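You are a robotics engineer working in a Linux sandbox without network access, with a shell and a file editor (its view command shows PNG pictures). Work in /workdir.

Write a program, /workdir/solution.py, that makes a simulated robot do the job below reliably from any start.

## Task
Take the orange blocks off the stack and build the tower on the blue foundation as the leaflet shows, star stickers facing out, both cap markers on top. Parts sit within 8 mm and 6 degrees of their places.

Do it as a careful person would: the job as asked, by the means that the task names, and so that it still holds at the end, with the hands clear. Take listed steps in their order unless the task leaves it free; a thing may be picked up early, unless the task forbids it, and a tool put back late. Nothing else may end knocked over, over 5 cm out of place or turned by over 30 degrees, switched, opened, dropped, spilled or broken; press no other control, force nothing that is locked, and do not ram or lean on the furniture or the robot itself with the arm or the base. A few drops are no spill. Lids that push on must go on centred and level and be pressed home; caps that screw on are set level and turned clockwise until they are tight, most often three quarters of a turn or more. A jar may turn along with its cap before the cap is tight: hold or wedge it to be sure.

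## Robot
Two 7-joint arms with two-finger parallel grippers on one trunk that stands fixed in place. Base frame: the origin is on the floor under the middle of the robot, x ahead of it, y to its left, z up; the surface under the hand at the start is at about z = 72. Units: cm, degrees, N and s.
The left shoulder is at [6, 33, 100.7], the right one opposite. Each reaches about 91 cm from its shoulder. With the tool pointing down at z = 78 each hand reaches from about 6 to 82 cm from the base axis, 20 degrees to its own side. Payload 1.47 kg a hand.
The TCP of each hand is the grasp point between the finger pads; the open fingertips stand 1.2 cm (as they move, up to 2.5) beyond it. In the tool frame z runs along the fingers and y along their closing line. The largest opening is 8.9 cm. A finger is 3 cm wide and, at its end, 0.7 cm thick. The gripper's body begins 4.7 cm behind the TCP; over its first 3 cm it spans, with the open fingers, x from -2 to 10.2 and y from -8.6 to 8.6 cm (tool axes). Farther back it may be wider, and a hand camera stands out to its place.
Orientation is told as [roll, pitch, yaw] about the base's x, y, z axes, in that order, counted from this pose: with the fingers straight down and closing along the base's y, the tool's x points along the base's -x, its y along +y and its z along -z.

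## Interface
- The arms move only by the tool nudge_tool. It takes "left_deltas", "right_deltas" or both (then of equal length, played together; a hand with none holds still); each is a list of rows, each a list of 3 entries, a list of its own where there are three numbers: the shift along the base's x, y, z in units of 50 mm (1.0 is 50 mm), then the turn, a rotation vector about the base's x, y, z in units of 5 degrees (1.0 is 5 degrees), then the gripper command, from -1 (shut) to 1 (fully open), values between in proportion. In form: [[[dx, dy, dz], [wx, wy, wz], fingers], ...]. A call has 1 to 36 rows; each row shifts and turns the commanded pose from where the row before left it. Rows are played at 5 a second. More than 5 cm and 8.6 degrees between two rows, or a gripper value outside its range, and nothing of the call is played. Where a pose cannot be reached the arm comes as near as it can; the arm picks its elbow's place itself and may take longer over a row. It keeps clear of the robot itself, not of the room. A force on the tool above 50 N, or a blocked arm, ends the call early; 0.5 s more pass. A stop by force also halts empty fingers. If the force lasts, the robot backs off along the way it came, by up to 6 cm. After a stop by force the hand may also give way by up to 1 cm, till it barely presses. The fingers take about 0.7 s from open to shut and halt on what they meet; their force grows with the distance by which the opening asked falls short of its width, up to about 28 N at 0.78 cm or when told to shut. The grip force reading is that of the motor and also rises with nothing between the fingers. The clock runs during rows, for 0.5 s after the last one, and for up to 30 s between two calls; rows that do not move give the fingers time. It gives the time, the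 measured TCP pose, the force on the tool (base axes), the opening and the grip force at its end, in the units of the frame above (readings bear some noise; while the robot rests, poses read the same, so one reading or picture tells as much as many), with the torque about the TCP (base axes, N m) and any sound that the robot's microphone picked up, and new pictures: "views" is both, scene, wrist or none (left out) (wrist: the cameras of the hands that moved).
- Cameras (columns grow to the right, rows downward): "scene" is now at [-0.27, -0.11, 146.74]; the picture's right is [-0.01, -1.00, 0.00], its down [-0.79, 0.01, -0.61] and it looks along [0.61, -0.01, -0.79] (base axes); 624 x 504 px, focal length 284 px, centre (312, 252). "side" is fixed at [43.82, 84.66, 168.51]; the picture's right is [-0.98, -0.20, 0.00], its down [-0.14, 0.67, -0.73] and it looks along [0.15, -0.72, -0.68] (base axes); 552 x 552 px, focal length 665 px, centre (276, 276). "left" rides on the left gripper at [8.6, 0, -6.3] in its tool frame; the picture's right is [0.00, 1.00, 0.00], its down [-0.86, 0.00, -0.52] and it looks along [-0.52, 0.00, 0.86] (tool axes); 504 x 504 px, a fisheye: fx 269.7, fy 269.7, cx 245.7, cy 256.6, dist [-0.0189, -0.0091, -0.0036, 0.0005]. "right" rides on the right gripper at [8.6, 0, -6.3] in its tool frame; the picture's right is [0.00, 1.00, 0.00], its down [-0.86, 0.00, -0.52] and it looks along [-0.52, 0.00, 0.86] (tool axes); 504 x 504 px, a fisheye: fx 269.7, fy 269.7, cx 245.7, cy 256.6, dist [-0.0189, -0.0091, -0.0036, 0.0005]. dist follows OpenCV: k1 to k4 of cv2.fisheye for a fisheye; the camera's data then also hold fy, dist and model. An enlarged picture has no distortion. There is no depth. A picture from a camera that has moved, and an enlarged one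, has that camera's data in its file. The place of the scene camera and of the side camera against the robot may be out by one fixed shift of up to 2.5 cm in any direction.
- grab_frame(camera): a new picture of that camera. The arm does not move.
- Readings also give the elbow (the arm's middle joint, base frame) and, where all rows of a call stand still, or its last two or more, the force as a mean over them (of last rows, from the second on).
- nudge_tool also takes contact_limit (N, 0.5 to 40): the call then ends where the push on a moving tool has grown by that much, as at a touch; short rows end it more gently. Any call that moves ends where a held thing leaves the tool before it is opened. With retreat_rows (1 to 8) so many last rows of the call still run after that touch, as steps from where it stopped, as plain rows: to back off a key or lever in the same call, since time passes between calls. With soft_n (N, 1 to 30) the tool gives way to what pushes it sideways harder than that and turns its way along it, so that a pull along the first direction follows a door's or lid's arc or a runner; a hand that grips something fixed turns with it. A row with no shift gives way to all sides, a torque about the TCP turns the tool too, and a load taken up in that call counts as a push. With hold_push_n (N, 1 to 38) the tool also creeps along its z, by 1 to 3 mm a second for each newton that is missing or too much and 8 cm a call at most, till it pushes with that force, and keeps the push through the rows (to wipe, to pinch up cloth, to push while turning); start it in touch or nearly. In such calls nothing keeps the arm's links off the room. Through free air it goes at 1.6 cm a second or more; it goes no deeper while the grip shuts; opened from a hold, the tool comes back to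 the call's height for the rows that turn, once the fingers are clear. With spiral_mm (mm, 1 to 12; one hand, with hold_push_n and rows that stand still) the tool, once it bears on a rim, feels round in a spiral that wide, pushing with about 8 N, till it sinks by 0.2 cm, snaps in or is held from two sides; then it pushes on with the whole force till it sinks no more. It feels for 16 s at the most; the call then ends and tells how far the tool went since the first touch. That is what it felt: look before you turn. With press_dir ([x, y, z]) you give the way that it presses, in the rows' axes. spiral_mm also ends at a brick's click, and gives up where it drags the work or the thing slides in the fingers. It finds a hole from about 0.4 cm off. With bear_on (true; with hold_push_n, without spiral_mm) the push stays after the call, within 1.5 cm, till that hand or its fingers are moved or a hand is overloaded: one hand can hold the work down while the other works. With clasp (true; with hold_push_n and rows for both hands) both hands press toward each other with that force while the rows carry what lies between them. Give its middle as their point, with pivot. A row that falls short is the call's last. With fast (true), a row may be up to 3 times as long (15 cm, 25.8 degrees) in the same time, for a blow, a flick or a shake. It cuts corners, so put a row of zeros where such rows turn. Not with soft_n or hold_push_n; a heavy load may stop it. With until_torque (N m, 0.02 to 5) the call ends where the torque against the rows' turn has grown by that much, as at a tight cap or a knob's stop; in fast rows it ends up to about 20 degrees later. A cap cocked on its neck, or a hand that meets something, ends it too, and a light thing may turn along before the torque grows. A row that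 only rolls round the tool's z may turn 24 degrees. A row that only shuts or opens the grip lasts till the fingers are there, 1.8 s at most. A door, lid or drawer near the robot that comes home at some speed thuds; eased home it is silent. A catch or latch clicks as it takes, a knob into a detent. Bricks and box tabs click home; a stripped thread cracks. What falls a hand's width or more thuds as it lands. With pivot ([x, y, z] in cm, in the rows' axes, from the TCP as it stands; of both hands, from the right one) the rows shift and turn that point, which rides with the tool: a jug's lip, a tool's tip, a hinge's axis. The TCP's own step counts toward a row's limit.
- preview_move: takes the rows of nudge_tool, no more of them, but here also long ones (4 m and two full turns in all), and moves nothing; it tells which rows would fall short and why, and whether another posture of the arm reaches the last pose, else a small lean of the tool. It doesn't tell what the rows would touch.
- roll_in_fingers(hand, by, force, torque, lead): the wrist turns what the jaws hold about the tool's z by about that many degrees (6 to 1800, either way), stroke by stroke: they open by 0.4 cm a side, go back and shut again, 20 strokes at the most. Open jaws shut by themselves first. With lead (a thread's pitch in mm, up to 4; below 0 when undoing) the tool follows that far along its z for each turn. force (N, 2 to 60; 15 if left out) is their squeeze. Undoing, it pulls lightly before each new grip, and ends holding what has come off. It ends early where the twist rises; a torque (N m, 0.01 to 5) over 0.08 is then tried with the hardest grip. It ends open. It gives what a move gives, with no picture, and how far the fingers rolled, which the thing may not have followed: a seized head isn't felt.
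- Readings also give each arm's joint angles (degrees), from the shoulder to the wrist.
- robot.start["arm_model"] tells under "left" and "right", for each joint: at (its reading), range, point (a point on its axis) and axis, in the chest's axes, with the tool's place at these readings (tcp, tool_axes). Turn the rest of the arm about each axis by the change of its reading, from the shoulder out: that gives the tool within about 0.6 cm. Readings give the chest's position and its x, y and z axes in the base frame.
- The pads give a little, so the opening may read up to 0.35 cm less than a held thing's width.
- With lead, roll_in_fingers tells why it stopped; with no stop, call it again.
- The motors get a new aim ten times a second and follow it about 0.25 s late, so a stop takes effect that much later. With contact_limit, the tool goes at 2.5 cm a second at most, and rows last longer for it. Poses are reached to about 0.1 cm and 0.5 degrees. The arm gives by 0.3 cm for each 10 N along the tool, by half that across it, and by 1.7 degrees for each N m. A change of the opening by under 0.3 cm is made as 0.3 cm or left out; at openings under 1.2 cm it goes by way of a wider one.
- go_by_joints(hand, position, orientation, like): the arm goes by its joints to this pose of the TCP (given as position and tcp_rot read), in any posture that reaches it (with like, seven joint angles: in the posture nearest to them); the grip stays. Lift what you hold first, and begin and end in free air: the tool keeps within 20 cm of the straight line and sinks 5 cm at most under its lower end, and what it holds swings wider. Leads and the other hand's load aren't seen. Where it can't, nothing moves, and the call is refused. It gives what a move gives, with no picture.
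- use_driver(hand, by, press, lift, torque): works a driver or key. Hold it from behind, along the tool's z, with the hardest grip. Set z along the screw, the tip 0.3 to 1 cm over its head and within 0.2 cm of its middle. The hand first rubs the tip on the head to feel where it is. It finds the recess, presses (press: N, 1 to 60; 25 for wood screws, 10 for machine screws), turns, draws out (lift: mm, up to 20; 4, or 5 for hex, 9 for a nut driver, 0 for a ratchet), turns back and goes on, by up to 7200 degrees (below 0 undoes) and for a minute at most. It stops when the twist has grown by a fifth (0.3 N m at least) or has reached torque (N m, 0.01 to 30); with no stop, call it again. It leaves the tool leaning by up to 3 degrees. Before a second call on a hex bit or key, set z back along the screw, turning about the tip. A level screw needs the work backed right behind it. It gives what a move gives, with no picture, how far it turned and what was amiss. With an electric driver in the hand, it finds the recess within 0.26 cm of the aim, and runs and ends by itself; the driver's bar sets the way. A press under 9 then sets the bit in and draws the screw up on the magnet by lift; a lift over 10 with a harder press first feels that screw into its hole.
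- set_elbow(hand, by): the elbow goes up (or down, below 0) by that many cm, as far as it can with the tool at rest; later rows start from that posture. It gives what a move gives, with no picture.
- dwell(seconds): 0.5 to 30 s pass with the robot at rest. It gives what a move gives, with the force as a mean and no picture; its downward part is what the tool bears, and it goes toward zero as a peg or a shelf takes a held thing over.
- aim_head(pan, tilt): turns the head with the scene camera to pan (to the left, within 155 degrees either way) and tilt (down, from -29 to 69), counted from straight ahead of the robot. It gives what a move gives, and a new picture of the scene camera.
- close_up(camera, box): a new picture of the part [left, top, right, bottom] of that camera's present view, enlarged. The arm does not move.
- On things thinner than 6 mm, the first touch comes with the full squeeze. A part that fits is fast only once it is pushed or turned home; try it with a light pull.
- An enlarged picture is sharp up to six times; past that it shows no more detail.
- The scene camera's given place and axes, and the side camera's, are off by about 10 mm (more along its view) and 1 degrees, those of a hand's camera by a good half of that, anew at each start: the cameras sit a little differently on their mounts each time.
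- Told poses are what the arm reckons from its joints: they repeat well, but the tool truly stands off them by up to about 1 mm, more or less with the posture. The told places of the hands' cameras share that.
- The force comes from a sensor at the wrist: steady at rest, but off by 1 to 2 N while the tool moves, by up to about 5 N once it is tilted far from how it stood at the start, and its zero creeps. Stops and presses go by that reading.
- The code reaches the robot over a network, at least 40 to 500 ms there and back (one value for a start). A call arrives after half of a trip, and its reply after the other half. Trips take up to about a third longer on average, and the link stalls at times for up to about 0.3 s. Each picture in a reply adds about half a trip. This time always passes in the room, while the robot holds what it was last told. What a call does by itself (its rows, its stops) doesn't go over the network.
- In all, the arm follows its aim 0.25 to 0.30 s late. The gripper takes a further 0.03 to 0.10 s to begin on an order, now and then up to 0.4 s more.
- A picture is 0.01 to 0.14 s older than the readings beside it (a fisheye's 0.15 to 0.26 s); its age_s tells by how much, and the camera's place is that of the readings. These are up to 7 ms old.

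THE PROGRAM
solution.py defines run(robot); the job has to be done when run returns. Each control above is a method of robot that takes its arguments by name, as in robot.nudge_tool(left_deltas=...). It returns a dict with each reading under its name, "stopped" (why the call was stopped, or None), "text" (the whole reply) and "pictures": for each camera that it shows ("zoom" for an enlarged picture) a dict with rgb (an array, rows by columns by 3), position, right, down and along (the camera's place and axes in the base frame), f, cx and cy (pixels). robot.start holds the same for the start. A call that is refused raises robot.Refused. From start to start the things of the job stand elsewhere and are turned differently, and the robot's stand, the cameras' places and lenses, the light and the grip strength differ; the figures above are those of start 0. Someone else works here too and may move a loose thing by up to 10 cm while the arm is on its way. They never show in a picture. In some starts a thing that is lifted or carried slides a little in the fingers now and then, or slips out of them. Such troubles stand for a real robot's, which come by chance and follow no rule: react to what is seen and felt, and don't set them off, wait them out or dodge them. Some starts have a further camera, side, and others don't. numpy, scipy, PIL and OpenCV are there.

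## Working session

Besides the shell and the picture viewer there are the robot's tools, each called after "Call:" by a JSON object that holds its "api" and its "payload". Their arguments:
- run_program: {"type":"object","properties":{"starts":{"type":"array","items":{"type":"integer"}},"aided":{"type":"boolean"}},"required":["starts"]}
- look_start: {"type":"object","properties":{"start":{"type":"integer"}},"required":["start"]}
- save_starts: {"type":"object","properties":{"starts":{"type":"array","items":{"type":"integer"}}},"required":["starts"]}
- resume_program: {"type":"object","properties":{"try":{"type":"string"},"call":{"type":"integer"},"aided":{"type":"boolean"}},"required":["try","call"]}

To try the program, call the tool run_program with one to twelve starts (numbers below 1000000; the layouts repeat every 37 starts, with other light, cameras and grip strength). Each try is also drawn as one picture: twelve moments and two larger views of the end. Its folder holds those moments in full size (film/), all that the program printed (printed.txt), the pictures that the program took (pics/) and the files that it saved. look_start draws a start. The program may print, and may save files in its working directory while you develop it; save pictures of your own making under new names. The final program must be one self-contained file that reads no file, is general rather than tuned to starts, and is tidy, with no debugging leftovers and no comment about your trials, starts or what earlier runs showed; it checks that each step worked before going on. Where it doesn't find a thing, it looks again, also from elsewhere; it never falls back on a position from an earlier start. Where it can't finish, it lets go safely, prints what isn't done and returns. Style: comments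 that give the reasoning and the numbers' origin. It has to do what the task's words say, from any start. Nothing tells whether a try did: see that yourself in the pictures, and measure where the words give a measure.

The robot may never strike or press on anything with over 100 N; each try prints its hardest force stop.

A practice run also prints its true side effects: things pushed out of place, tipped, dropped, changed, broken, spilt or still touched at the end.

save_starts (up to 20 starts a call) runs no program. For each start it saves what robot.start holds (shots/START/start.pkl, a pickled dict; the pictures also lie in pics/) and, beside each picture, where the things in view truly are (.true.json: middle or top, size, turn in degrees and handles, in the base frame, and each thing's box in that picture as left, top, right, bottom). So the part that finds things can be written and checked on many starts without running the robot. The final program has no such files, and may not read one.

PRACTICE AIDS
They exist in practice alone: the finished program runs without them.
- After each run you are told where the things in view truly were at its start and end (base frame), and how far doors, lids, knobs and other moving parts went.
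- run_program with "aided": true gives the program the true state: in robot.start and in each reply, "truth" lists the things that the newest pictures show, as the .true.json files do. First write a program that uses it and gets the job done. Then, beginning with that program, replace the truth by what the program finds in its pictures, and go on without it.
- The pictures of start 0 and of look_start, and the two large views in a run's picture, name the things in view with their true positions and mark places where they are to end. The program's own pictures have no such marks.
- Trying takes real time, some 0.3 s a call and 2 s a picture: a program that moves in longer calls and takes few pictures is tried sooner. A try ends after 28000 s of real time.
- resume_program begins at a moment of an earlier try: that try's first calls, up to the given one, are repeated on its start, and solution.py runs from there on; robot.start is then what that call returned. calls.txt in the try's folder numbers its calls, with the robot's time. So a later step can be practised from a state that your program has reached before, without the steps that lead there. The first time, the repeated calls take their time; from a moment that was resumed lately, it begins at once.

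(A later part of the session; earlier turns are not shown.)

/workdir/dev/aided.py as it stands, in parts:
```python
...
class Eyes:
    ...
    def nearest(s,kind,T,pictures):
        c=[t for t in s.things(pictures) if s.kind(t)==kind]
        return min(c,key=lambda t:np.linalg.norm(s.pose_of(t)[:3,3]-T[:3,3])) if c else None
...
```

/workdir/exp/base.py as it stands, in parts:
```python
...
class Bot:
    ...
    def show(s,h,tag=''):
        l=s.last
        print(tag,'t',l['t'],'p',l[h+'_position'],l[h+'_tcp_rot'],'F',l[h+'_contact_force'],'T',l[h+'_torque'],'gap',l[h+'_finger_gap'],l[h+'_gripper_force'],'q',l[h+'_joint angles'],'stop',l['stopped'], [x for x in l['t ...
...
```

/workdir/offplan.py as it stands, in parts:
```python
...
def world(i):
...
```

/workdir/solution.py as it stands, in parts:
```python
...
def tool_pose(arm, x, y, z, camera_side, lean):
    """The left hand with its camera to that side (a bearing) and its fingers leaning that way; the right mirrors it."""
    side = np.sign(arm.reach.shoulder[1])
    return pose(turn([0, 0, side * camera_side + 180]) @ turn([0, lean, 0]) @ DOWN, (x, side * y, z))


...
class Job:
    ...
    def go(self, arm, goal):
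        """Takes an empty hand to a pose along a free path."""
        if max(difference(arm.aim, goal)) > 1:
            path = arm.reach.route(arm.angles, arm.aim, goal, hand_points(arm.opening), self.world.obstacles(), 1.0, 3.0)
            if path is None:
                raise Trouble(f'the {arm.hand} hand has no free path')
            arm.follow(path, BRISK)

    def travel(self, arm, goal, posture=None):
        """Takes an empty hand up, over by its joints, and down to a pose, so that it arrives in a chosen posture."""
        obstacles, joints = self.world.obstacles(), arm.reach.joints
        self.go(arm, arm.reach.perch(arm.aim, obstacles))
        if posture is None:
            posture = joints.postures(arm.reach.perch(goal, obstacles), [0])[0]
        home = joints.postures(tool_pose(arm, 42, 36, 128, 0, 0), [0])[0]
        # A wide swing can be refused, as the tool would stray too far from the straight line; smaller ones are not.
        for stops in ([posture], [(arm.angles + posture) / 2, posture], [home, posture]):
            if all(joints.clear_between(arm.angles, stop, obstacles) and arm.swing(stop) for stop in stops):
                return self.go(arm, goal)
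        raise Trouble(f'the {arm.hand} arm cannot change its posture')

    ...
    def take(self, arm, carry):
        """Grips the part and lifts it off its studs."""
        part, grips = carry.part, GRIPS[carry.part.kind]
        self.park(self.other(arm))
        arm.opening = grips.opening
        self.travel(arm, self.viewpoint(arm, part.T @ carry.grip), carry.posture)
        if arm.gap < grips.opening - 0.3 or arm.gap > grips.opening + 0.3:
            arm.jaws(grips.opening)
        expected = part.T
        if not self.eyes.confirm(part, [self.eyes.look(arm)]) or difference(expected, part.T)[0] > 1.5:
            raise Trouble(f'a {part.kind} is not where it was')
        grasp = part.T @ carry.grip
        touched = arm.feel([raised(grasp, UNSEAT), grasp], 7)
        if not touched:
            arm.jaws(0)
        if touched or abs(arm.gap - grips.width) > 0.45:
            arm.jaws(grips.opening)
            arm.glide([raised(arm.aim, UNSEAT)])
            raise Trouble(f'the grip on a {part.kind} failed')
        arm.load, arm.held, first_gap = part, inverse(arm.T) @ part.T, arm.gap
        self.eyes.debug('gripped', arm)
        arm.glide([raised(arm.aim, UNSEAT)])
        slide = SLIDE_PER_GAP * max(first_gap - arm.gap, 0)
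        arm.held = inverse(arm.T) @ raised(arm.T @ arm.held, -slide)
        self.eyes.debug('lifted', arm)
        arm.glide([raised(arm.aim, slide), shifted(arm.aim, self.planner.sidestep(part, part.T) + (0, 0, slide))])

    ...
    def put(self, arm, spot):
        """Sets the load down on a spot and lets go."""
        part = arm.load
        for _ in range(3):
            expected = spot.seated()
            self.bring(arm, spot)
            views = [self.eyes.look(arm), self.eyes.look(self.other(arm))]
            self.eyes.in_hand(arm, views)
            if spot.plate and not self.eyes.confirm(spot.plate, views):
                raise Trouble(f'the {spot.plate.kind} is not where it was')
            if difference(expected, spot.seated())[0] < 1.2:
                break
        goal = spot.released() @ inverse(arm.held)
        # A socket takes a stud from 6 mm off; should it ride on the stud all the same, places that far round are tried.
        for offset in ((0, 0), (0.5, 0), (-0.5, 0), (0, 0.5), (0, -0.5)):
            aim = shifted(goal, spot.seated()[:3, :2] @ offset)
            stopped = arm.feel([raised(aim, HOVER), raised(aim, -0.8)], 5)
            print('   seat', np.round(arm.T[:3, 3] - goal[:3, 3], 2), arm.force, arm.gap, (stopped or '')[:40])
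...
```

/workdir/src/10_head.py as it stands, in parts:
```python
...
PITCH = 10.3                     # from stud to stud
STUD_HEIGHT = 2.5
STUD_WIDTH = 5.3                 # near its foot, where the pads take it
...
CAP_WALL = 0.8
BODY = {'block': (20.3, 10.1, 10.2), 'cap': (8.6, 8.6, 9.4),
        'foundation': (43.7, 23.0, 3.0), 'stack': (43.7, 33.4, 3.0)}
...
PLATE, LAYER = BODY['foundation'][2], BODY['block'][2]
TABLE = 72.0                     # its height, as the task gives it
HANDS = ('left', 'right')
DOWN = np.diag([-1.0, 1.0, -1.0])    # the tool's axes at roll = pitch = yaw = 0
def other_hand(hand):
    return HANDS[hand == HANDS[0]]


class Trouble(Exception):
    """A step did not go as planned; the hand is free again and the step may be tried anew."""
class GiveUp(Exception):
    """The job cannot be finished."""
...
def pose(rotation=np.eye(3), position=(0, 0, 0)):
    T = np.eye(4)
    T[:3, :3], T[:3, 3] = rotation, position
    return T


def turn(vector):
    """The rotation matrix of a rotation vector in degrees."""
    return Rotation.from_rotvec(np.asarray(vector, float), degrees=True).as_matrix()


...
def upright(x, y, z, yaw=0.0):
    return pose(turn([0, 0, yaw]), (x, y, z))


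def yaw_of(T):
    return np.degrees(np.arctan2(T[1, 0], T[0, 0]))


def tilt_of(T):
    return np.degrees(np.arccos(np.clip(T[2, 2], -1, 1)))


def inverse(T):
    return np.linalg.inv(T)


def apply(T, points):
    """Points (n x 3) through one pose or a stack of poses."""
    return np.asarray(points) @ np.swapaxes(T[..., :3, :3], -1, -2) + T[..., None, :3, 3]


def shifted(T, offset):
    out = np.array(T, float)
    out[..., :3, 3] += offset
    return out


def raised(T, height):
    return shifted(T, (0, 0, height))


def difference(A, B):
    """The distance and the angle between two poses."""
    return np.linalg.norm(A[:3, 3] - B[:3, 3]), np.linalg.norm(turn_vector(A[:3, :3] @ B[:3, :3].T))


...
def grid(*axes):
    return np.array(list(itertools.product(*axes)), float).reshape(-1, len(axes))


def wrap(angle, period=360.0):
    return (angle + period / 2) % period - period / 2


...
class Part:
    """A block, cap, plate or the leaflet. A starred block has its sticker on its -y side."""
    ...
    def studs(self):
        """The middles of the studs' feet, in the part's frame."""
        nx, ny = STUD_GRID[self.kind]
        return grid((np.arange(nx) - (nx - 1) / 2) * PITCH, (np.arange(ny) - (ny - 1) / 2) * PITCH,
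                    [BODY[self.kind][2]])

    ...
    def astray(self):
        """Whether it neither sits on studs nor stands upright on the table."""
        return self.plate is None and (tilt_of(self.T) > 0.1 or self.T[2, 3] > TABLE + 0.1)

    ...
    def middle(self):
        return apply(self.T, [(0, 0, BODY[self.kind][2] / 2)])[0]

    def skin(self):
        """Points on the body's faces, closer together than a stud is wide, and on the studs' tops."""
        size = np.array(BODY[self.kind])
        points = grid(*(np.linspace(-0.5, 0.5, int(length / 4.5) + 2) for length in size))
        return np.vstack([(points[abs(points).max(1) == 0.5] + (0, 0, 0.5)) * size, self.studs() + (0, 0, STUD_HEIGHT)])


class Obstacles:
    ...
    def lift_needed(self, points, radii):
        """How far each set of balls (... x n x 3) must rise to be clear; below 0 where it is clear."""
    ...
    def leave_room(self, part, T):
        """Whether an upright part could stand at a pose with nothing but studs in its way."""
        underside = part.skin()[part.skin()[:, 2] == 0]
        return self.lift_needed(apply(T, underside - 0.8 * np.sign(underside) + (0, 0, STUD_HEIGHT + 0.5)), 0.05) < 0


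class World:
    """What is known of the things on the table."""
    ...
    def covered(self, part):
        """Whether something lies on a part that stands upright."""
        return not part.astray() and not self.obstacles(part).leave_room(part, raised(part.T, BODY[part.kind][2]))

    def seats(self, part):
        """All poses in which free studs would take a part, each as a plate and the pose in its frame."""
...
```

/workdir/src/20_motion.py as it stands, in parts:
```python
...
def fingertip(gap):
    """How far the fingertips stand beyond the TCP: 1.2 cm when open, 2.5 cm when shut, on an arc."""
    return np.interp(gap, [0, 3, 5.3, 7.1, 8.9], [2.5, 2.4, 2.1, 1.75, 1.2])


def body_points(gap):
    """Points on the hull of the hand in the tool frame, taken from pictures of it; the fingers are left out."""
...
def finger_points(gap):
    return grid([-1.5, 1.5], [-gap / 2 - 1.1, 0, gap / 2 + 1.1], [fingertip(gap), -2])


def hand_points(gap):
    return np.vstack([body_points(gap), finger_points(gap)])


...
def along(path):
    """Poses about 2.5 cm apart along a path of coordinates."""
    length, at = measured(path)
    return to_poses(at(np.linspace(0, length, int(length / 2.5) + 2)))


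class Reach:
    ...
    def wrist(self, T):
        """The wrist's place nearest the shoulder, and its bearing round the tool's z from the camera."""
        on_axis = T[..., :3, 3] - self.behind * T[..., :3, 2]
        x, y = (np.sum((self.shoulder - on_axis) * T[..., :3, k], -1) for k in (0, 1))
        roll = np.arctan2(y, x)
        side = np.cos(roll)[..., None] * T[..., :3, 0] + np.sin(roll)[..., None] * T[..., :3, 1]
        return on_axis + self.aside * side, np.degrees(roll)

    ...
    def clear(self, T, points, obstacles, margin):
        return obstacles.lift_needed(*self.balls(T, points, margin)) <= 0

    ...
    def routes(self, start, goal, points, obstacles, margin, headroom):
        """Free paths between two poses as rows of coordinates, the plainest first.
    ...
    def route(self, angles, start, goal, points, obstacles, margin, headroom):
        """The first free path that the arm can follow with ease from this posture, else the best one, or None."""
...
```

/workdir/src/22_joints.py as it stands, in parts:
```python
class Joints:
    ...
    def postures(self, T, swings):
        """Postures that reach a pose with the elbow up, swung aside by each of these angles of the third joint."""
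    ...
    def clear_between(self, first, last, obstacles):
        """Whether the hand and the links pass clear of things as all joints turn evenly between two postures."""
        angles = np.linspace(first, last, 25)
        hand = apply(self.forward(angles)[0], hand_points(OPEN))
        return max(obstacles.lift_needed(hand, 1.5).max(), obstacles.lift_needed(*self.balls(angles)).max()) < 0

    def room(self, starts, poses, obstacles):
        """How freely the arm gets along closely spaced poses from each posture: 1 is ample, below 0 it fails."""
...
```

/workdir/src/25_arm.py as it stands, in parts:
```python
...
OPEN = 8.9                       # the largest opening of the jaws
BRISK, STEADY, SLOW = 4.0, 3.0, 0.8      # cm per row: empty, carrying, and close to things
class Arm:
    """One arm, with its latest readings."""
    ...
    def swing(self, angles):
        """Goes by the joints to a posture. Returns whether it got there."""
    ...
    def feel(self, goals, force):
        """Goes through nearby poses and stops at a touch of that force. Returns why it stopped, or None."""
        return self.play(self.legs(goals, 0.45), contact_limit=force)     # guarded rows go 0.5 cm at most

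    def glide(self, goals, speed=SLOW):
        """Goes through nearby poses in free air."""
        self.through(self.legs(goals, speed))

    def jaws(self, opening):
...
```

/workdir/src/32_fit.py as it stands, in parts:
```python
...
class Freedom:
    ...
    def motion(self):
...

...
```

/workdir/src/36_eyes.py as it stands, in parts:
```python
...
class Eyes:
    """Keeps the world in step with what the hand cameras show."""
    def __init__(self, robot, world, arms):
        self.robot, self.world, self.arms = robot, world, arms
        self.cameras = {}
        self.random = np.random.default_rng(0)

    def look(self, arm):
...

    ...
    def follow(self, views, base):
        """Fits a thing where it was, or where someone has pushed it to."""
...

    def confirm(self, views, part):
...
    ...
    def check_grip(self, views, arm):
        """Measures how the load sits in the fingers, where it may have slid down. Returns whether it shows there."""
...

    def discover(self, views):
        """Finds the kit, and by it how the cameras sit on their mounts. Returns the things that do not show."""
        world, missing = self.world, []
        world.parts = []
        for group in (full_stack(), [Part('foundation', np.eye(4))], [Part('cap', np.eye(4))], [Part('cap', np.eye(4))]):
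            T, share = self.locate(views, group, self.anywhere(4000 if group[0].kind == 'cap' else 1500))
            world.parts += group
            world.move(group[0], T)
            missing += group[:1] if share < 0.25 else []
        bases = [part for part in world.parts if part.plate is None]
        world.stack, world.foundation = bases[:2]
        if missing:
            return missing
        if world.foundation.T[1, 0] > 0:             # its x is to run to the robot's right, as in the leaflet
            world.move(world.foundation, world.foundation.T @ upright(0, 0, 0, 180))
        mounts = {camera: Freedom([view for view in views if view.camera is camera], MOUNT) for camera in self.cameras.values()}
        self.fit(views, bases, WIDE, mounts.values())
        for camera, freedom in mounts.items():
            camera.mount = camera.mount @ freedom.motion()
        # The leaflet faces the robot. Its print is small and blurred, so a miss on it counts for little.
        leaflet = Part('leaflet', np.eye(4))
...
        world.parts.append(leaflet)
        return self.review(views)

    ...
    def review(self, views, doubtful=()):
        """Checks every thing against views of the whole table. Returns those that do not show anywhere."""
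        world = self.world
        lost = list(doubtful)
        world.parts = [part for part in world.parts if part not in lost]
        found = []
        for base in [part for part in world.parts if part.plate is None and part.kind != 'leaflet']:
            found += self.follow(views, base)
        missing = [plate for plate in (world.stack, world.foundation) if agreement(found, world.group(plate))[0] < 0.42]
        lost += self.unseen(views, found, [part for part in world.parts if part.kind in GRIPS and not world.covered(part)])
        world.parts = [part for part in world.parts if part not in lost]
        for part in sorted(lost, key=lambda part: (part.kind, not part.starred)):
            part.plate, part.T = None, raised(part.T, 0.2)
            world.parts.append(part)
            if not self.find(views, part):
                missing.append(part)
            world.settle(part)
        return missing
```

```bash
cd /workdir && cp src/40_plan.py v/40_old.py && cat > src/40_plan.py <<'EOF'


# ---------------------------------------------------------------- the leaflet, and how to get a part to its place

class Slot:
    """A place in the tower, in the foundation's frame."""

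    def __init__(self, name, kind, x, y, layer, yaw=0, starred=False):
        self.name, self.kind, self.starred = name, kind, starred
        self.T = upright(x * PITCH, y * PITCH, PLATE + layer * LAYER, yaw)
        self.period = 360 if starred else 180 if kind == 'block' else 90      # turns that leave the part the same
        self.part = None

    def holds(self, part):
        """Whether a part sits here, to within the task's 8 mm and 6 degrees."""
        if (part.kind, part.starred) != (self.kind, self.starred) or not part.plate or part.plate.kind != 'foundation':
            return False
        miss = inverse(part.plate.T @ self.T) @ part.T
        return np.linalg.norm(miss[:3, 3]) < 0.8 and abs(wrap(yaw_of(miss), self.period)) < 6


def tower_steps():
    """The leaflet's steps 2 to 6, with x to the right and y to the back. Half a turn leaves the tower the same."""
    return [[Slot(f'step 2, block {n + 1}', 'block', x, 0, 0, 90) for n, x in enumerate((-1.5, -0.5, 0.5, 1.5))],
            [Slot(f'step 3, block {n + 1}', 'block', x, 0.5, 1) for n, x in enumerate((-1, 1))],
            [Slot(f'step 4, block {n + 1}', 'block', x, -0.5, 1) for n, x in enumerate((-1, 1))],
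            [Slot('step 5, back starred block', 'block', 0, 0.5, 2, 180, True),
             Slot('step 5, front starred block', 'block', 0, -0.5, 2, 0, True)],
            [Slot('step 6, back cap', 'cap', -0.5, 0.5, 3), Slot('step 6, front cap', 'cap', 0.5, -0.5, 3)]]


UNSEAT = STUD_HEIGHT + 1.2       # a lift that takes a part off its studs, or the fingers off a part
HOVER = STUD_HEIGHT + 1.7        # where a carried part waits over its place, with room for a slide in the fingers
MARGINS = (1.6, 1.1, 0.6)        # room round a carried part: as planned, and what may be given up on the way
RELAY_COST = 10.0                # a set-down on the way weighs about as much as a very steep lean
# A way to hold a part: the tool's pose in the part's frame, and the shift in it that takes the fingers off.
GRIP = np.dtype([('T', float, (4, 4)), ('off', float, 3), ('lean', float), ('width', float), ('opening', float)])


def grips_on(places, depth, leans, width, opening):
    """Grips from both sides at some places: poses whose z points out of the part, and x along the closing line.

    The hand may lean about that line. A stud tapers, so a leaning pad bears on it with its lowest corner alone,
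    and that corner goes to the place. In a hole the corner goes this deep, and the 3 cm wide finger is centred.
    """
    grips = []
    for place, side, lean in itertools.product(places, (0, 180), leans):
        R, angle = turn([lean, 0, 0]) @ turn([0, 0, -90]) @ DOWN, np.radians(abs(lean) + 1e-6)
        aside = np.sign(lean) * (depth * np.tan(angle) - min(depth / np.tan(angle), 3 * np.cos(angle))) / 2
        T = pose(R, (0, aside, -depth) - R @ (-1.5 * np.sign(lean), 0, fingertip(width)))
        grips.append((place @ upright(0, 0, 0, side) @ T, UNSEAT * place[:3, 2], lean, width, opening))
    return np.array(grips, GRIP)


# The jaws close along a block's length, so that its weight does not turn it between the pads.
GRIPS = {
    'block': grips_on([upright(x, 0, LAYER + 0.35) for x in (-PITCH / 2, PITCH / 2)], 0,
                      (-20, -10, 0, 12, 20, 30, 40, 50, 60), STUD_WIDTH, 7.4),
    'cap': grips_on([upright(0, 0, 0, yaw) @ upright((BODY['cap'][0] - CAP_WALL) / 2, 0, BODY['cap'][2])
                     for yaw in (0, 90, 180, 270)], 2.9, (-20, -10, 0, 10, 20, 30, 40), CAP_WALL, 3.4)}


def stand_off(T, grip):
    """The tool's pose just clear of a part that lies at T."""
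    return T @ shifted(grip['T'], grip['off'])


class Spot:
    """Where a part is to be set down: on a plate's studs (pose in the plate's frame) or on the table."""

    def __init__(self, plate, T, tip=0.0, slot=None):
        self.plate, self.local, self.slot = plate, T, slot
        # Beyond the arm's reach a block is brought in tipped up by this angle, its near bottom edge first.
        self.tip = tip

    def seated(self):
        return self.local if self.plate is None else self.plate.T @ self.local

    def released(self):
        edge = upright(-np.sign(self.tip) * BODY['block'][0] / 2, 0, 0)
        return self.seated() @ edge @ pose(turn([0, -self.tip, 0])) @ inverse(edge)

    def receive(self, part):
        """Notes that the part now sits here. Returns the slot that this fills, if any."""
        part.T, part.plate, part.handled = self.seated(), self.plate, True
        if self.slot:
            self.slot.part = part
        return self.slot


class Carry:
    """One hand takes one part, in one grip, to one spot."""

    def __init__(self, hand, part, grip, spot):
        self.hand, self.part, self.grip, self.spot = hand, part, grip, spot
        self.posture = None          # the joint angles to begin with, at the perch over the part


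class Planner:
    def __init__(self, world, reach):
        self.world, self.reach = world, reach
        self.steps = tower_steps()
        self.slots = [slot for step in self.steps for slot in step]
        self.failed = []             # carries that came to nothing; other grips are then preferred

    def recount(self):
        for slot in self.slots:
            slot.part = next((part for part in self.world.parts if slot.holds(part)), None)

    def loose(self, kind):
        """The parts of a kind that are not yet in the tower."""
        return [part for part in self.world.parts if part.kind == kind and part not in [slot.part for slot in self.slots]]

    # ---- one carry

    def sidestep(self, part, T):
        """A small shift away from the parts that stand right beside this pose, to go up or down clear of them."""
        away = np.zeros(2)
        size = np.array(BODY[part.kind][:2]) / 2
        for other in self.world.parts if tilt_of(T) < 30 else ():
            if other is not part and other.kind in GRIPS and abs(other.T[2, 3] - T[2, 3]) < LAYER / 2:
                relative = inverse(T) @ other.T
                gap = abs(relative[:2, 3]) - size - abs(relative[:2, :2]) @ BODY[other.kind][:2] / 2
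                if gap.max() < 1.5 and gap.min() < -2:
                    away[gap.argmax()] -= np.sign(relative[gap.argmax(), 3])
        return np.r_[T[:2, :2] @ np.sign(away) * 1.6, 0]

    def strain(self, hand, part, grips, T, lift, obstacles):
        """For each grip, how near the arm is to its full stretch with the part at pose T; infinite where it won't do."""
        reach, tools, opening = self.reach[hand], T @ grips['T'], grips['opening'].max()
        off, over = T @ shifted(grips['T'], grips['off']), shifted(tools, self.sidestep(part, T) + (0, 0, lift))
        spare = np.min([reach.spare(poses) for poses in (tools, off, raised(tools, lift), over)], 0)
        good = (spare >= 0) & (tools[:, 2, 2] < -0.3)
        for poses in (tools, off) if tilt_of(T) > 5 else (tools,):
            if good.any():
                good[good] = (reach.clear(poses[good], body_points(opening), obstacles, 0.8) &
                              reach.clear(poses[good], finger_points(opening), obstacles, 0.1))
        return np.where(good, np.maximum(3 - spare, 0), np.inf)

    def errand(self, part, grip, held, spot):
        """For a part held at this pose in the tool frame: the hover beside the spot, the load's hull, the obstacles."""
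        hover = shifted(spot.released() @ inverse(held), self.sidestep(part, spot.seated()) + (0, 0, HOVER))
        return hover, np.vstack([hand_points(grip['width']), apply(held, part.skin())]), self.world.obstacles(part)

    def options(self, part, T, spots):
        """Carries of the part from pose T to any of the spots, as (cost, carry), the cheapest first."""
        grips, obstacles, found = GRIPS[part.kind], self.world.obstacles(part), []
        # A block that comes in tipped leans over its near end, so nothing may stand there.
        ends = grid([-BODY['block'][0] / 2, BODY['block'][0] / 2], [0], [LAYER])
        spots = [spot for spot in spots if not spot.plate or (obstacles.leave_room(part, spot.seated()) and (
            not spot.tip or obstacles.lift_needed(apply(spot.released(), ends), 0.05) < 0))]
        # A lean toward the camera's side brings it near to things, and a steep one leaves the pads little hold.
        lean = grips['lean']
        awkward = np.where(lean < 0, 2 - lean / 5, (lean > 0) * 1.5 + lean / 12 + (lean > 50) * 6)
        for hand in HANDS:
            taking = awkward + self.strain(hand, part, grips, T, UNSEAT, obstacles)
            taking += sum(4 * (grips == carry.grip) for carry in self.failed if (carry.hand, carry.part) == (hand, part))
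            usable, taking = grips[np.isfinite(taking)], taking[np.isfinite(taking)]
            for spot in spots if len(usable) else ():
                goal = spot.released()
                cost = taking + self.strain(hand, part, usable, goal, HOVER, obstacles) + 1.5 * abs(spot.tip) + 10 * bool(spot.tip)
                rolls = [self.reach[hand].wrist(P @ usable['T'])[1] % 360 for P in (T, goal)]
                cost = cost + abs(rolls[1] - rolls[0]) / 60 + np.linalg.norm(goal[:2, 3] - T[:2, 3]) / 25
                found += [(cost[k], Carry(hand, part, usable[k], spot)) for k in np.flatnonzero(np.isfinite(cost))]
        return sorted(found, key=lambda option: option[0])

    def works(self, carry, T):
        """Whether the arm gets through the whole carry, from its perch before to its perch after, in some posture."""
        reach, grip, goal = self.reach[carry.hand], carry.grip, carry.spot.released()
        hover, hull, obstacles = self.errand(carry.part, grip, inverse(grip['T']), carry.spot)
        grasp, release = T @ grip['T'], goal @ grip['T']
        lifted = shifted(grasp, self.sidestep(carry.part, T) + (0, 0, UNSEAT))
        perches = [reach.perch(P, self.world.obstacles()) for P in (grasp, raised(release, 9))]
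        ways = [next(reach.routes(perch, stand_off(P, grip), hand_points(grip['opening']), obstacles, 1.0, 3.0), None)
                for perch, P in zip(perches, (T, goal))]
        if ways[0] is None or ways[1] is None:
            return False
        for path in itertools.islice(reach.routes(lifted, hover, hull, obstacles, MARGINS[0], 1.5), 0, 12, 4):
            chain = np.vstack([along(ways[0]), [grasp], along(path), [release], along(ways[1][::-1])])
            carry.posture, room = reach.joints.posture(chain, obstacles)
            if room > 0.3:
                return True
        return False

    def best(self, part, T, spots):
        """The cheapest carry that also has a free path, with its cost."""
        return next(((cost, carry) for cost, carry in self.options(part, T, spots)[:8] if self.works(carry, T)),
                    (np.inf, None))

    # ---- places to set a part down

    def goals(self, slot, tips=(0,)):
        return [Spot(self.world.foundation, slot.T @ upright(0, 0, 0, yaw), tip, slot)
                for yaw in range(0, 360, slot.period) for tip in tips]

    def resting_spots(self, part):
        """Free studs where a part can wait, other than a place that the leaflet keeps for a part to come."""
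        kept = [self.world.foundation.T @ slot.T for slot in self.slots]
        return [Spot(plate, T) for plate, T in self.world.seats(part)
                if min(difference(plate.T @ T, other)[0] for other in kept + [part.T]) > 1]

    def table_spots(self, part, rolls=(0,), yaws=range(0, 360, 45)):
        """Free places on the table, for a part rolled by these angles about its length.

        The table is convex, so it surely lies under the hull of what stands on it.
        """
        feet = np.vstack([apply(other.T, other.skin())[:, :2] for other in self.world.parts
                          if other.plate is None and other.kind != 'leaflet'])
        hull = cv2.convexHull(feet.astype(np.float32))
        obstacles, spots = self.world.obstacles(part), []
        for x, y, roll, yaw in grid(*(np.arange(low, high, 7.0) for low, high in zip(feet.min(0), feet.max(0))), rolls, yaws):
            T = upright(x, y, 0, yaw) @ pose(turn([roll, 0, 0]))
            points = apply(T, part.skin())
            if obstacles.lift_needed(points * (1, 1, 0) + (0, 0, TABLE + 3.1), 3.0) < 0:
                if all(cv2.pointPolygonTest(hull, point, True) > -1 for point in points[:, :2].tolist()):
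                    spots.append(Spot(None, raised(T, TABLE - points[:, 2].min())))
        return spots

    def refuges(self, arm, grip, origin):
        """Spots where an arm could get rid of its load: where it came from, or else the nearest."""
        part, obstacles = arm.load, self.world.obstacles(arm.load)
        spots = sorted(self.resting_spots(part) + self.table_spots(part), key=lambda spot: np.dot(difference(spot.seated(), part.T), (1, 0.2)))
        return [spot for spot in [origin] + spots
                if np.isfinite(self.strain(arm.hand, part, np.array([grip]), spot.seated(), HOVER, obstacles))]

    # ---- the order of the work

    def plan(self, parts, slot):
        """The first carry on the cheapest way of getting any of the parts into the slot, with that way's cost."""
        for tips in ((0,), (4, -4, 8, -8, 12, -12, 16, -16, 20, -20))[:2 if slot.kind == 'block' else 1]:
            spots = self.goals(slot, tips)
            cost, carry = min((self.best(part, part.T, spots) for part in parts), key=lambda option: option[0])
            relays = []
            for part in parts if cost > RELAY_COST + 5 + 1.5 * tips[0] else ():
                for rest in self.resting_spots(part):
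                    second = self.options(part, rest.seated(), spots)
                    first = self.options(part, part.T, [rest]) if second else []
                    if first:
                        relays.append((first[0][0] + second[0][0] + RELAY_COST, part, rest))
            for estimate, part, rest in sorted(relays, key=lambda relay: relay[0])[:10]:
                if estimate < cost:
                    first, second = self.best(part, part.T, [rest]), self.best(part, rest.seated(), spots)
                    if first[0] + second[0] + RELAY_COST < cost:
                        cost, carry = first[0] + second[0] + RELAY_COST, first[1]
            if carry:
                break
        return cost, carry

    def fill(self, slot):
        """The plan for a slot. Parts that were moved before go first, then the stack from the top."""
        rank = {part: 99 if part.plate is not self.world.stack or part.handled else round(part.T[2, 3] / LAYER)
                for part in self.loose(slot.kind)
                if part.starred == slot.starred and not part.astray() and not self.world.covered(part)}
        for level in sorted(set(rank.values()), reverse=True):
            cost, carry = self.plan([part for part in rank if rank[part] == level], slot)
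            if carry:
                return cost, carry
        return np.inf, None

    @contextlib.contextmanager
    def in_thought(self):
        """Whatever is done to the world and the slots in here is undone again."""
        parts = list(self.world.parts)
        saved = [(thing, dict(vars(thing))) for thing in parts + self.slots]
        try:
            yield
        finally:
            self.world.parts = parts
            for thing, state in saved:
                vars(thing).update(state)

    def rehearse(self, order):
        """What it would cost to fill these slots in this order."""
        total = 0.0
        with self.in_thought():
            for slot in order:
                for _ in range(3):
                    cost, carry = self.fill(slot)
                    if carry is None or carry.spot.receive(carry.part):
                        break
                    total += RELAY_COST + 5
                total += min(cost, 100)
        return total

    def rescue(self):
        """A carry that brings a cap out from where the finished tower would hide it, if there is such a cap."""
        goals = [goal for slot in self.slots if slot.kind == 'cap' and not slot.part for goal in self.goals(slot)]
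        for cap in [cap for cap in self.loose('cap') if not cap.astray()]:
            spots = []
            with self.in_thought():
                self.world.parts += [Part('block', self.world.foundation.T @ slot.T) for slot in self.slots
                                     if slot.kind == 'block' and not slot.part]
                if self.best(cap, cap.T, goals)[1] is None:
                    spots = [(self.best(cap, spot.seated(), goals)[0], spot) for spot in self.table_spots(cap, yaws=[0])]
            for cost, spot in sorted(spots, key=lambda option: option[0]):
                turned = [Spot(None, spot.local @ upright(0, 0, 0, yaw)) for yaw in (0, 90, 180, 270)]
                carry = self.best(cap, cap.T, turned)[1] if np.isfinite(cost) else None
                if carry:
                    return carry
        return None

    def tidy(self, part, slot):
        """A carry for a part that lies astray or in the tower's way: into the slot if it belongs there, else aside."""
        if (part.kind, part.starred) == (slot.kind, slot.starred) and tilt_of(part.T) < 40:
            carry = self.plan([part], slot)[1]
            if carry:
                return carry
        spots = [spot for spot in self.resting_spots(part) if spot.plate is self.world.stack and spot.local[2, 3] < LAYER]
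        return self.best(part, part.T, spots + self.table_spots(part))[1]

    def next_carry(self):
        """What to do next, in the leaflet's order; None if the tower stands or no way is found."""
        step = next((step for step in self.steps if not all(slot.part for slot in step)), None)
        if step is None:
            return None
        if not any(slot.part for slot in step) and self.rehearse(step[::-1]) < self.rehearse(step):
            step.reverse()
        slot = next(slot for slot in step if not slot.part)
        strays = [part for kind in GRIPS for part in self.loose(kind)
                  if (part.astray() or part.plate is self.world.foundation) and not self.world.covered(part)]
        for part in sorted(strays, key=lambda part: -part.middle()[2]):
            carry = self.tidy(part, slot)
            if carry:
                return carry
        return (slot.kind == 'block' and self.rescue()) or self.fill(slot)[1]
EOF
cat > src/50_job.py <<'EOF'


# ---------------------------------------------------------------- the job

def tool_pose(arm, x, y, z, camera_side, lean):
    """The left hand with its camera to that side (a bearing) and its fingers leaning that way; the right mirrors it."""
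    side = np.sign(arm.reach.shoulder[1])
    return pose(turn([0, 0, side * camera_side + 180]) @ turn([0, lean, 0]) @ DOWN, (x, side * y, z))


PARKED = (34, 44, 126, -60, 45)          # out of the other arm's way, with the middle of the table in view
# High views of the whole table. The hand turns widely between them, which shows how its camera sits.
ROUND = (PARKED, (42, 44, 124, 120, 0), (44, 44, 124, 0, 35), (44, 16, 124, -40, 40), (46, 8, 124, -90, 0))
OTHER_ROUND = ((30, 58, 124, -30, 35), (54, 52, 124, -80, 25), (58, 30, 124, 30, 25), (56, 10, 124, -60, 20),
               (36, 18, 124, 0, 15))
SLIDE_PER_GAP = 4.0                      # the stud's taper: the jaws close by 1 mm as it slides out by 4 mm
MOST_CARRIES = 45                        # twelve parts, with ample room for relays and mishaps


class Job:
    def __init__(self, robot):
        self.arms = {hand: Arm(robot, hand) for hand in HANDS}
        self.world = World()
        self.eyes = Eyes(robot, self.world, self.arms)
        self.planner = Planner(self.world, {hand: arm.reach for hand, arm in self.arms.items()})

    # ---- getting about

    def other(self, arm):
        return self.arms[other_hand(arm.hand)]

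    def go(self, arm, goal):
        """Takes an empty hand to a pose along a free path."""
        if max(difference(arm.aim, goal)) > 1:
            path = arm.reach.route(arm.angles, arm.aim, goal, hand_points(arm.opening), self.world.obstacles(), 1.0, 3.0)
            if path is None:
                raise Trouble(f'the {arm.hand} hand has no free path')
            arm.follow(path, BRISK)

    def rise(self, arm):
        """Takes an empty hand up over everything; where no path seems free, by feeling its way."""
        perch = arm.reach.perch(arm.aim, self.world.obstacles())
        try:
            self.go(arm, perch)
        except Trouble:
            arm.feel([perch], 10)

    def travel(self, arm, goal, posture=None):
        """Takes an empty hand up, over by its joints, and down to a pose, so that it arrives in a chosen posture."""
        obstacles, joints = self.world.obstacles(), arm.reach.joints
        self.rise(arm)
        if posture is None:
            posture = joints.postures(arm.reach.perch(goal, obstacles), [0])[0]
        home = joints.postures(tool_pose(arm, 42, 36, 128, 0, 0), [0])[0]
        # A wide swing can be refused, as the tool would stray too far from the straight line; smaller ones are not.
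        for stops in ([posture], [(arm.angles + posture) / 2, posture], [home, posture]):
            if all(joints.clear_between(arm.angles, stop, obstacles) and arm.swing(stop) for stop in stops):
                return self.go(arm, goal)
        raise Trouble(f'the {arm.hand} arm cannot change its posture')

    def park(self, arm):
        goal = tool_pose(arm, *PARKED)
        if max(difference(arm.aim, goal)) > 3:
            self.travel(arm, goal)

    def viewpoint(self, arm, T):
        """From just off a part, the hand backs away along its fingers to see more of it, as far as there is room."""
        poses = shifted([T] * 3, np.outer((4.5, 3.0, 1.5), -T[:3, 2]))
        good = (arm.reach.spare(poses) > 0) & arm.reach.clear(poses, body_points(OPEN), self.world.obstacles(), 1.0)
        return poses[good.argmax()] if good.any() else T

    # ---- looking

    def look_round(self, places):
        views = []
        for arm in self.arms.values():
            self.park(self.other(arm))
            if arm.opening < OPEN:
                self.rise(arm)
                arm.jaws(OPEN)
            for place in places:
                with contextlib.suppress(Trouble):           # the other views will do
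                    self.travel(arm, tool_pose(arm, *place))
                    views.append(self.eyes.look(arm))
        return views

    def survey(self, doubtful=()):
        """Looks over the whole table, and again from other places while something does not show."""
        for places in (ROUND, OTHER_ROUND, ROUND):
            views = self.look_round(places)
            doubtful = self.eyes.review(views, doubtful) if self.eyes.calibrated else self.eyes.discover(views)
            if not doubtful:
                break
        self.world.parts = [part for part in self.world.parts if part not in doubtful]
        self.planner.recount()
        for part in doubtful:
            print(f'A {part.kind} is nowhere to be seen.')
        if not self.eyes.calibrated or any(part.kind not in GRIPS for part in doubtful):
            raise GiveUp('the kit was not found')

    def look_close(self, arm):
        """Views from a hand and from the parked one. Only the first tells exactly where things are for that hand."""
        views = [self.eyes.look(arm), self.eyes.look(self.other(arm))]
        views[1].slack *= 5
        return views

    # ---- one carry

    def take(self, arm, carry):
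        """Grips the part and lifts it off its studs."""
        part, grip = carry.part, carry.grip
        self.park(self.other(arm))
        self.rise(arm)
        arm.opening = grip['opening']
        self.travel(arm, self.viewpoint(arm, stand_off(part.T, grip)), carry.posture)
        if abs(arm.gap - arm.opening) > 0.3:
            arm.jaws(arm.opening)
        if not self.eyes.confirm(self.look_close(arm), part):
            raise Trouble(f'a {part.kind} is not where it was')
        touched = arm.feel([stand_off(part.T, grip), part.T @ grip['T']], 7)
        if not touched:
            arm.jaws(0)
        if touched or abs(arm.gap - grip['width']) > 0.45:
            arm.jaws(grip['opening'])
            arm.glide([stand_off(part.T, grip)])
            raise Trouble(f'the grip on a {part.kind} failed')
        sidestep, first_gap = self.planner.sidestep(part, part.T), arm.gap
        arm.load, arm.held, part.plate = part, inverse(arm.T) @ part.T, None
        arm.glide([raised(arm.aim, UNSEAT)])
        slide = SLIDE_PER_GAP * max(first_gap - arm.gap, 0)
        arm.held = inverse(arm.T) @ raised(part.T, -slide)
        arm.glide([raised(arm.aim, slide), shifted(arm.aim, sidestep + (0, 0, slide))])

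    def hover(self, arm, grip, spot):
        """Carries the load to just beside and over the spot, and measures both."""
        part = arm.load
        hover, hull, obstacles = self.planner.errand(part, grip, arm.held, spot)
        paths = (arm.reach.route(arm.angles, arm.aim, hover, hull, obstacles, margin, 1.5) for margin in MARGINS)
        path = next((path for path in paths if path is not None), None)
        if path is None:
            raise Trouble(f'the {part.kind} has no free path')
        arm.follow(path, STEADY)
        views = self.look_close(arm)
        if spot.plate and not self.eyes.confirm(views, spot.plate):
            raise Trouble(f'the {spot.plate.kind} is not where it was')
        if not self.eyes.check_grip(views, arm):
            raise Trouble(f'the {part.kind} has turned in the fingers')

    def put(self, arm, grip, spot):
        """Sets the load down on a spot, lets go, and checks how it stands."""
        part = arm.load
        # A socket takes a stud from 6 mm off. Should it ride on the stud twice all the same, places round it are tried.
        for offset in ((0, 0), (0, 0), (0.5, 0), (-0.5, 0), (0, 0.5), (0, -0.5)):
            self.hover(arm, grip, spot)
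            goal = shifted(spot.released() @ inverse(arm.held), spot.seated()[:3, :2] @ offset)
            touched = arm.feel([raised(goal, HOVER), raised(goal, -0.8)], 5)
            height = arm.T[2, 3] - goal[2, 3]
            if touched and height < STUD_HEIGHT / 2:
                break
            arm.glide([raised(arm.aim, max(HOVER - height, 1))])
        else:
            raise Trouble(f'the {part.kind} does not sit down')
        arm.load = None
        arm.jaws(OPEN if spot.tip else grip['opening'])
        spot.receive(part)
        off = shifted(arm.aim, part.T[:3, :3] @ grip['off'])
        arm.glide([off, self.viewpoint(arm, off)], 1.2)
        if not self.eyes.confirm(self.look_close(arm), part) or (spot.slot and not spot.slot.holds(part)):
            raise Trouble(f'the {part.kind} does not stand as it should')

    def unload(self, arm, grip, origin):
        """Sets a load down that can't go on: on a free spot if there is a way, else gently on whatever is below."""
        for spot in self.planner.refuges(arm, grip, origin)[:4]:
            if arm.load:
                with contextlib.suppress(Trouble):
                    self.put(arm, grip, spot)
        if arm.load:
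            with contextlib.suppress(Trouble):
                arm.feel([raised(arm.aim, TABLE - arm.aim[2, 3])], 5)
            arm.load = None
            arm.jaws(grip['opening'])

    def carry_out(self, carry):
        arm, part = self.arms[carry.hand], carry.part
        origin = Spot(part.plate, inverse(part.plate.T) @ part.T if part.plate else part.T)
        try:
            self.take(arm, carry)
            self.put(arm, carry.grip, carry.spot)
        except Trouble as trouble:
            print(f'Looking again, as {trouble}.')
            self.planner.failed.append(carry)
            if arm.load:
                self.unload(arm, carry.grip, origin)
            self.survey([part])

    def build(self):
        """Works till a look over the whole table leaves nothing more to do."""
        self.survey()
        for _ in range(MOST_CARRIES):
            carry = self.planner.next_carry()
            if carry is None:
                self.survey()
                carry = self.planner.next_carry()
                if carry is None:
                    return
            self.carry_out(carry)


def run(robot):
    job = Job(robot)
    try:
        job.build()
    except (GiveUp, Trouble, robot.Refused) as why:
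        print(f'Stopping, as {why}.')
    for arm in job.arms.values():
        with contextlib.suppress(Trouble, robot.Refused):
            job.park(arm)
    undone = [slot.name for slot in job.planner.slots if not slot.part]
    print('Not done: ' + '; '.join(undone) + '.' if undone else 'The tower stands as the leaflet shows.')
EOF
python3 - <<'EOF'
def sub(f,a,b,n=1):
    s=open(f).read(); assert s.count(a)>=1,(f,a); open(f,'w').write(s.replace(a,b) if n==0 else s.replace(a,b,n))
f='/workdir/src/36_eyes.py'
sub(f,'''        self.cameras = {}
''','''        self.cameras, self.calibrated = {}, False
''')
sub(f,'''            camera.mount = camera.mount @ freedom.motion()
''','''            camera.mount = freedom.motion()
        self.calibrated = True
''')
sub(f,'''        lost = list(doubtful)
''','''        lost = [part for part in doubtful if part.kind in GRIPS]
''')
EOF
cat src/36_eyes.py | sed -n 95,200p
```

```text
    def follow(self, views, base):
        """Fits a thing where it was, or where someone has pushed it to."""
        seeds = scattered([base.T] * 1500, np.zeros(3), (6, 6, 0, 0, 0, 15), self.random)
        T = self.locate(views, self.world.group(base), seeds)[0]
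        distance, angle = difference(base.T, T)
        return self.choose(views, base, [base.T, T] if distance > 1 or angle > 4 else [base.T])

    def confirm(self, views, part):
        """Refines a part's or a plate's pose from near by. Returns whether it is where it was."""
        base, expected = part.plate or part, part.T
        seats = {other: inverse(base.T) @ other.T for other in self.world.group(base) if other is not part}
        found = self.follow(views, base)
        for other, seat in seats.items():            # the others are seen too poorly from here to be corrected
            other.T = base.T @ seat
        self.last = found
        return (difference(expected, part.T)[0] < 1.5 and (not seats or agreement(found, self.world.group(base))[0] > 0.42)
                and not (part.kind in GRIPS and self.unseen(views, found, [part])))

    def check_grip(self, views, arm):
        """Measures how the load sits in the fingers, where it may have slid down. Returns whether it shows there."""
        part = arm.load
        found = self.last = self.choose(views, part, [part.T, raised(part.T, -1.5)])
        shows = not self.unseen(views, found, [part])
        arm.held = inverse(arm.T) @ part.T if shows else arm.held
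        return shows

    def discover(self, views):
        """Finds the kit, and by it how the cameras sit on their mounts. Returns the things that do not show."""
        world, missing = self.world, []
        world.parts = []
        for group in (full_stack(), [Part('foundation', np.eye(4))], [Part('cap', np.eye(4))], [Part('cap', np.eye(4))]):
            T, share = self.locate(views, group, self.anywhere(4000 if group[0].kind == 'cap' else 1500))
            world.parts += group
            world.move(group[0], T)
            missing += group[:1] if share < 0.25 else []
        bases = [part for part in world.parts if part.plate is None]
        world.stack, world.foundation = bases[:2]
        if missing:
            return missing
        if world.foundation.T[1, 0] > 0:             # its x is to run to the robot's right, as in the leaflet
            world.move(world.foundation, world.foundation.T @ upright(0, 0, 0, 180))
        mounts = {camera: Freedom([view for view in views if view.camera is camera], MOUNT) for camera in self.cameras.values()}
        self.fit(views, bases, WIDE, mounts.values())
        for camera, freedom in mounts.items():
            camera.mount = freedom.motion()
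        self.calibrated = True
        # The leaflet faces the robot. Its print is small and blurred, so a miss on it counts for little.
        leaflet = Part('leaflet', np.eye(4))
        leaflet.T = self.locate(views, [leaflet], self.anywhere(30000, 40), 0.2)[0]
        world.parts.append(leaflet)
        return self.review(views)

    def find(self, views, part):
        """Searches for a block or cap that may lie anyhow, ever farther from where it was. Returns whether it shows."""
        merit = Evidence(views, [other for other in self.world.parts if other is not part]).merit([part], 2.3)
        centre = np.array([0, 0, BODY[part.kind][2] / 2])
        # The colours give the outline of its body. Only the edges tell which way its studs or its mouth face.
        turns = list(turn(np.outer((0, 90, 180, 270), (1, 0, 0))))
        if part.kind == 'cap':
            turns += [turn([0, 90, 0]), turn([0, -90, 0])]
        elif part.starred:
            turns += [R @ turn([0, 0, 180]) for R in turns]
        seats = np.array([plate.T @ T for plate, T in self.world.seats(part)])
        last, guesses = part.T, [seats[merit(seats).argmax()]]
        for spread in (8, 15, 25, 45):
            seeds = scattered([last] * 4000, centre, (spread, spread, 0, 90, 90, 90), self.random)
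            seeds[:, 2, 3] += self.random.uniform(TABLE + 4, max(last[2, 3] + 15, TABLE + 15), 4000) - apply(seeds, [centre])[:, 0, 2]
            T = evolve(merit, seeds, centre, (3, 3, 3, 20, 20, 20), self.random)
            found = self.choose(views, part, [part.T] + guesses + [T @ pose(R, centre - R @ centre) for R in turns])
            guesses = []
            if agreement(found, [part])[0] > 0.65 and not self.unseen(views, found, [part]):
                return True
        return not self.unseen(views, found, [part])

    def review(self, views, doubtful=()):
        """Checks every thing against views of the whole table. Returns those that do not show anywhere."""
        world = self.world
        lost = [part for part in doubtful if part.kind in GRIPS]
        world.parts = [part for part in world.parts if part not in lost]
        found = []
        for base in [part for part in world.parts if part.plate is None and part.kind != 'leaflet']:
            found += self.follow(views, base)
        missing = [plate for plate in (world.stack, world.foundation) if agreement(found, world.group(plate))[0] < 0.42]
        lost += self.unseen(views, found, [part for part in world.parts if part.kind in GRIPS and not world.covered(part)])
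        world.parts = [part for part in world.parts if part not in lost]
        for part in sorted(lost, key=lambda part: (part.kind, not part.starred)):
            part.plate, part.T = None, raised(part.T, 0.2)
            world.parts.append(part)
            if not self.find(views, part):
                missing.append(part)
            world.settle(part)
        return missing
```

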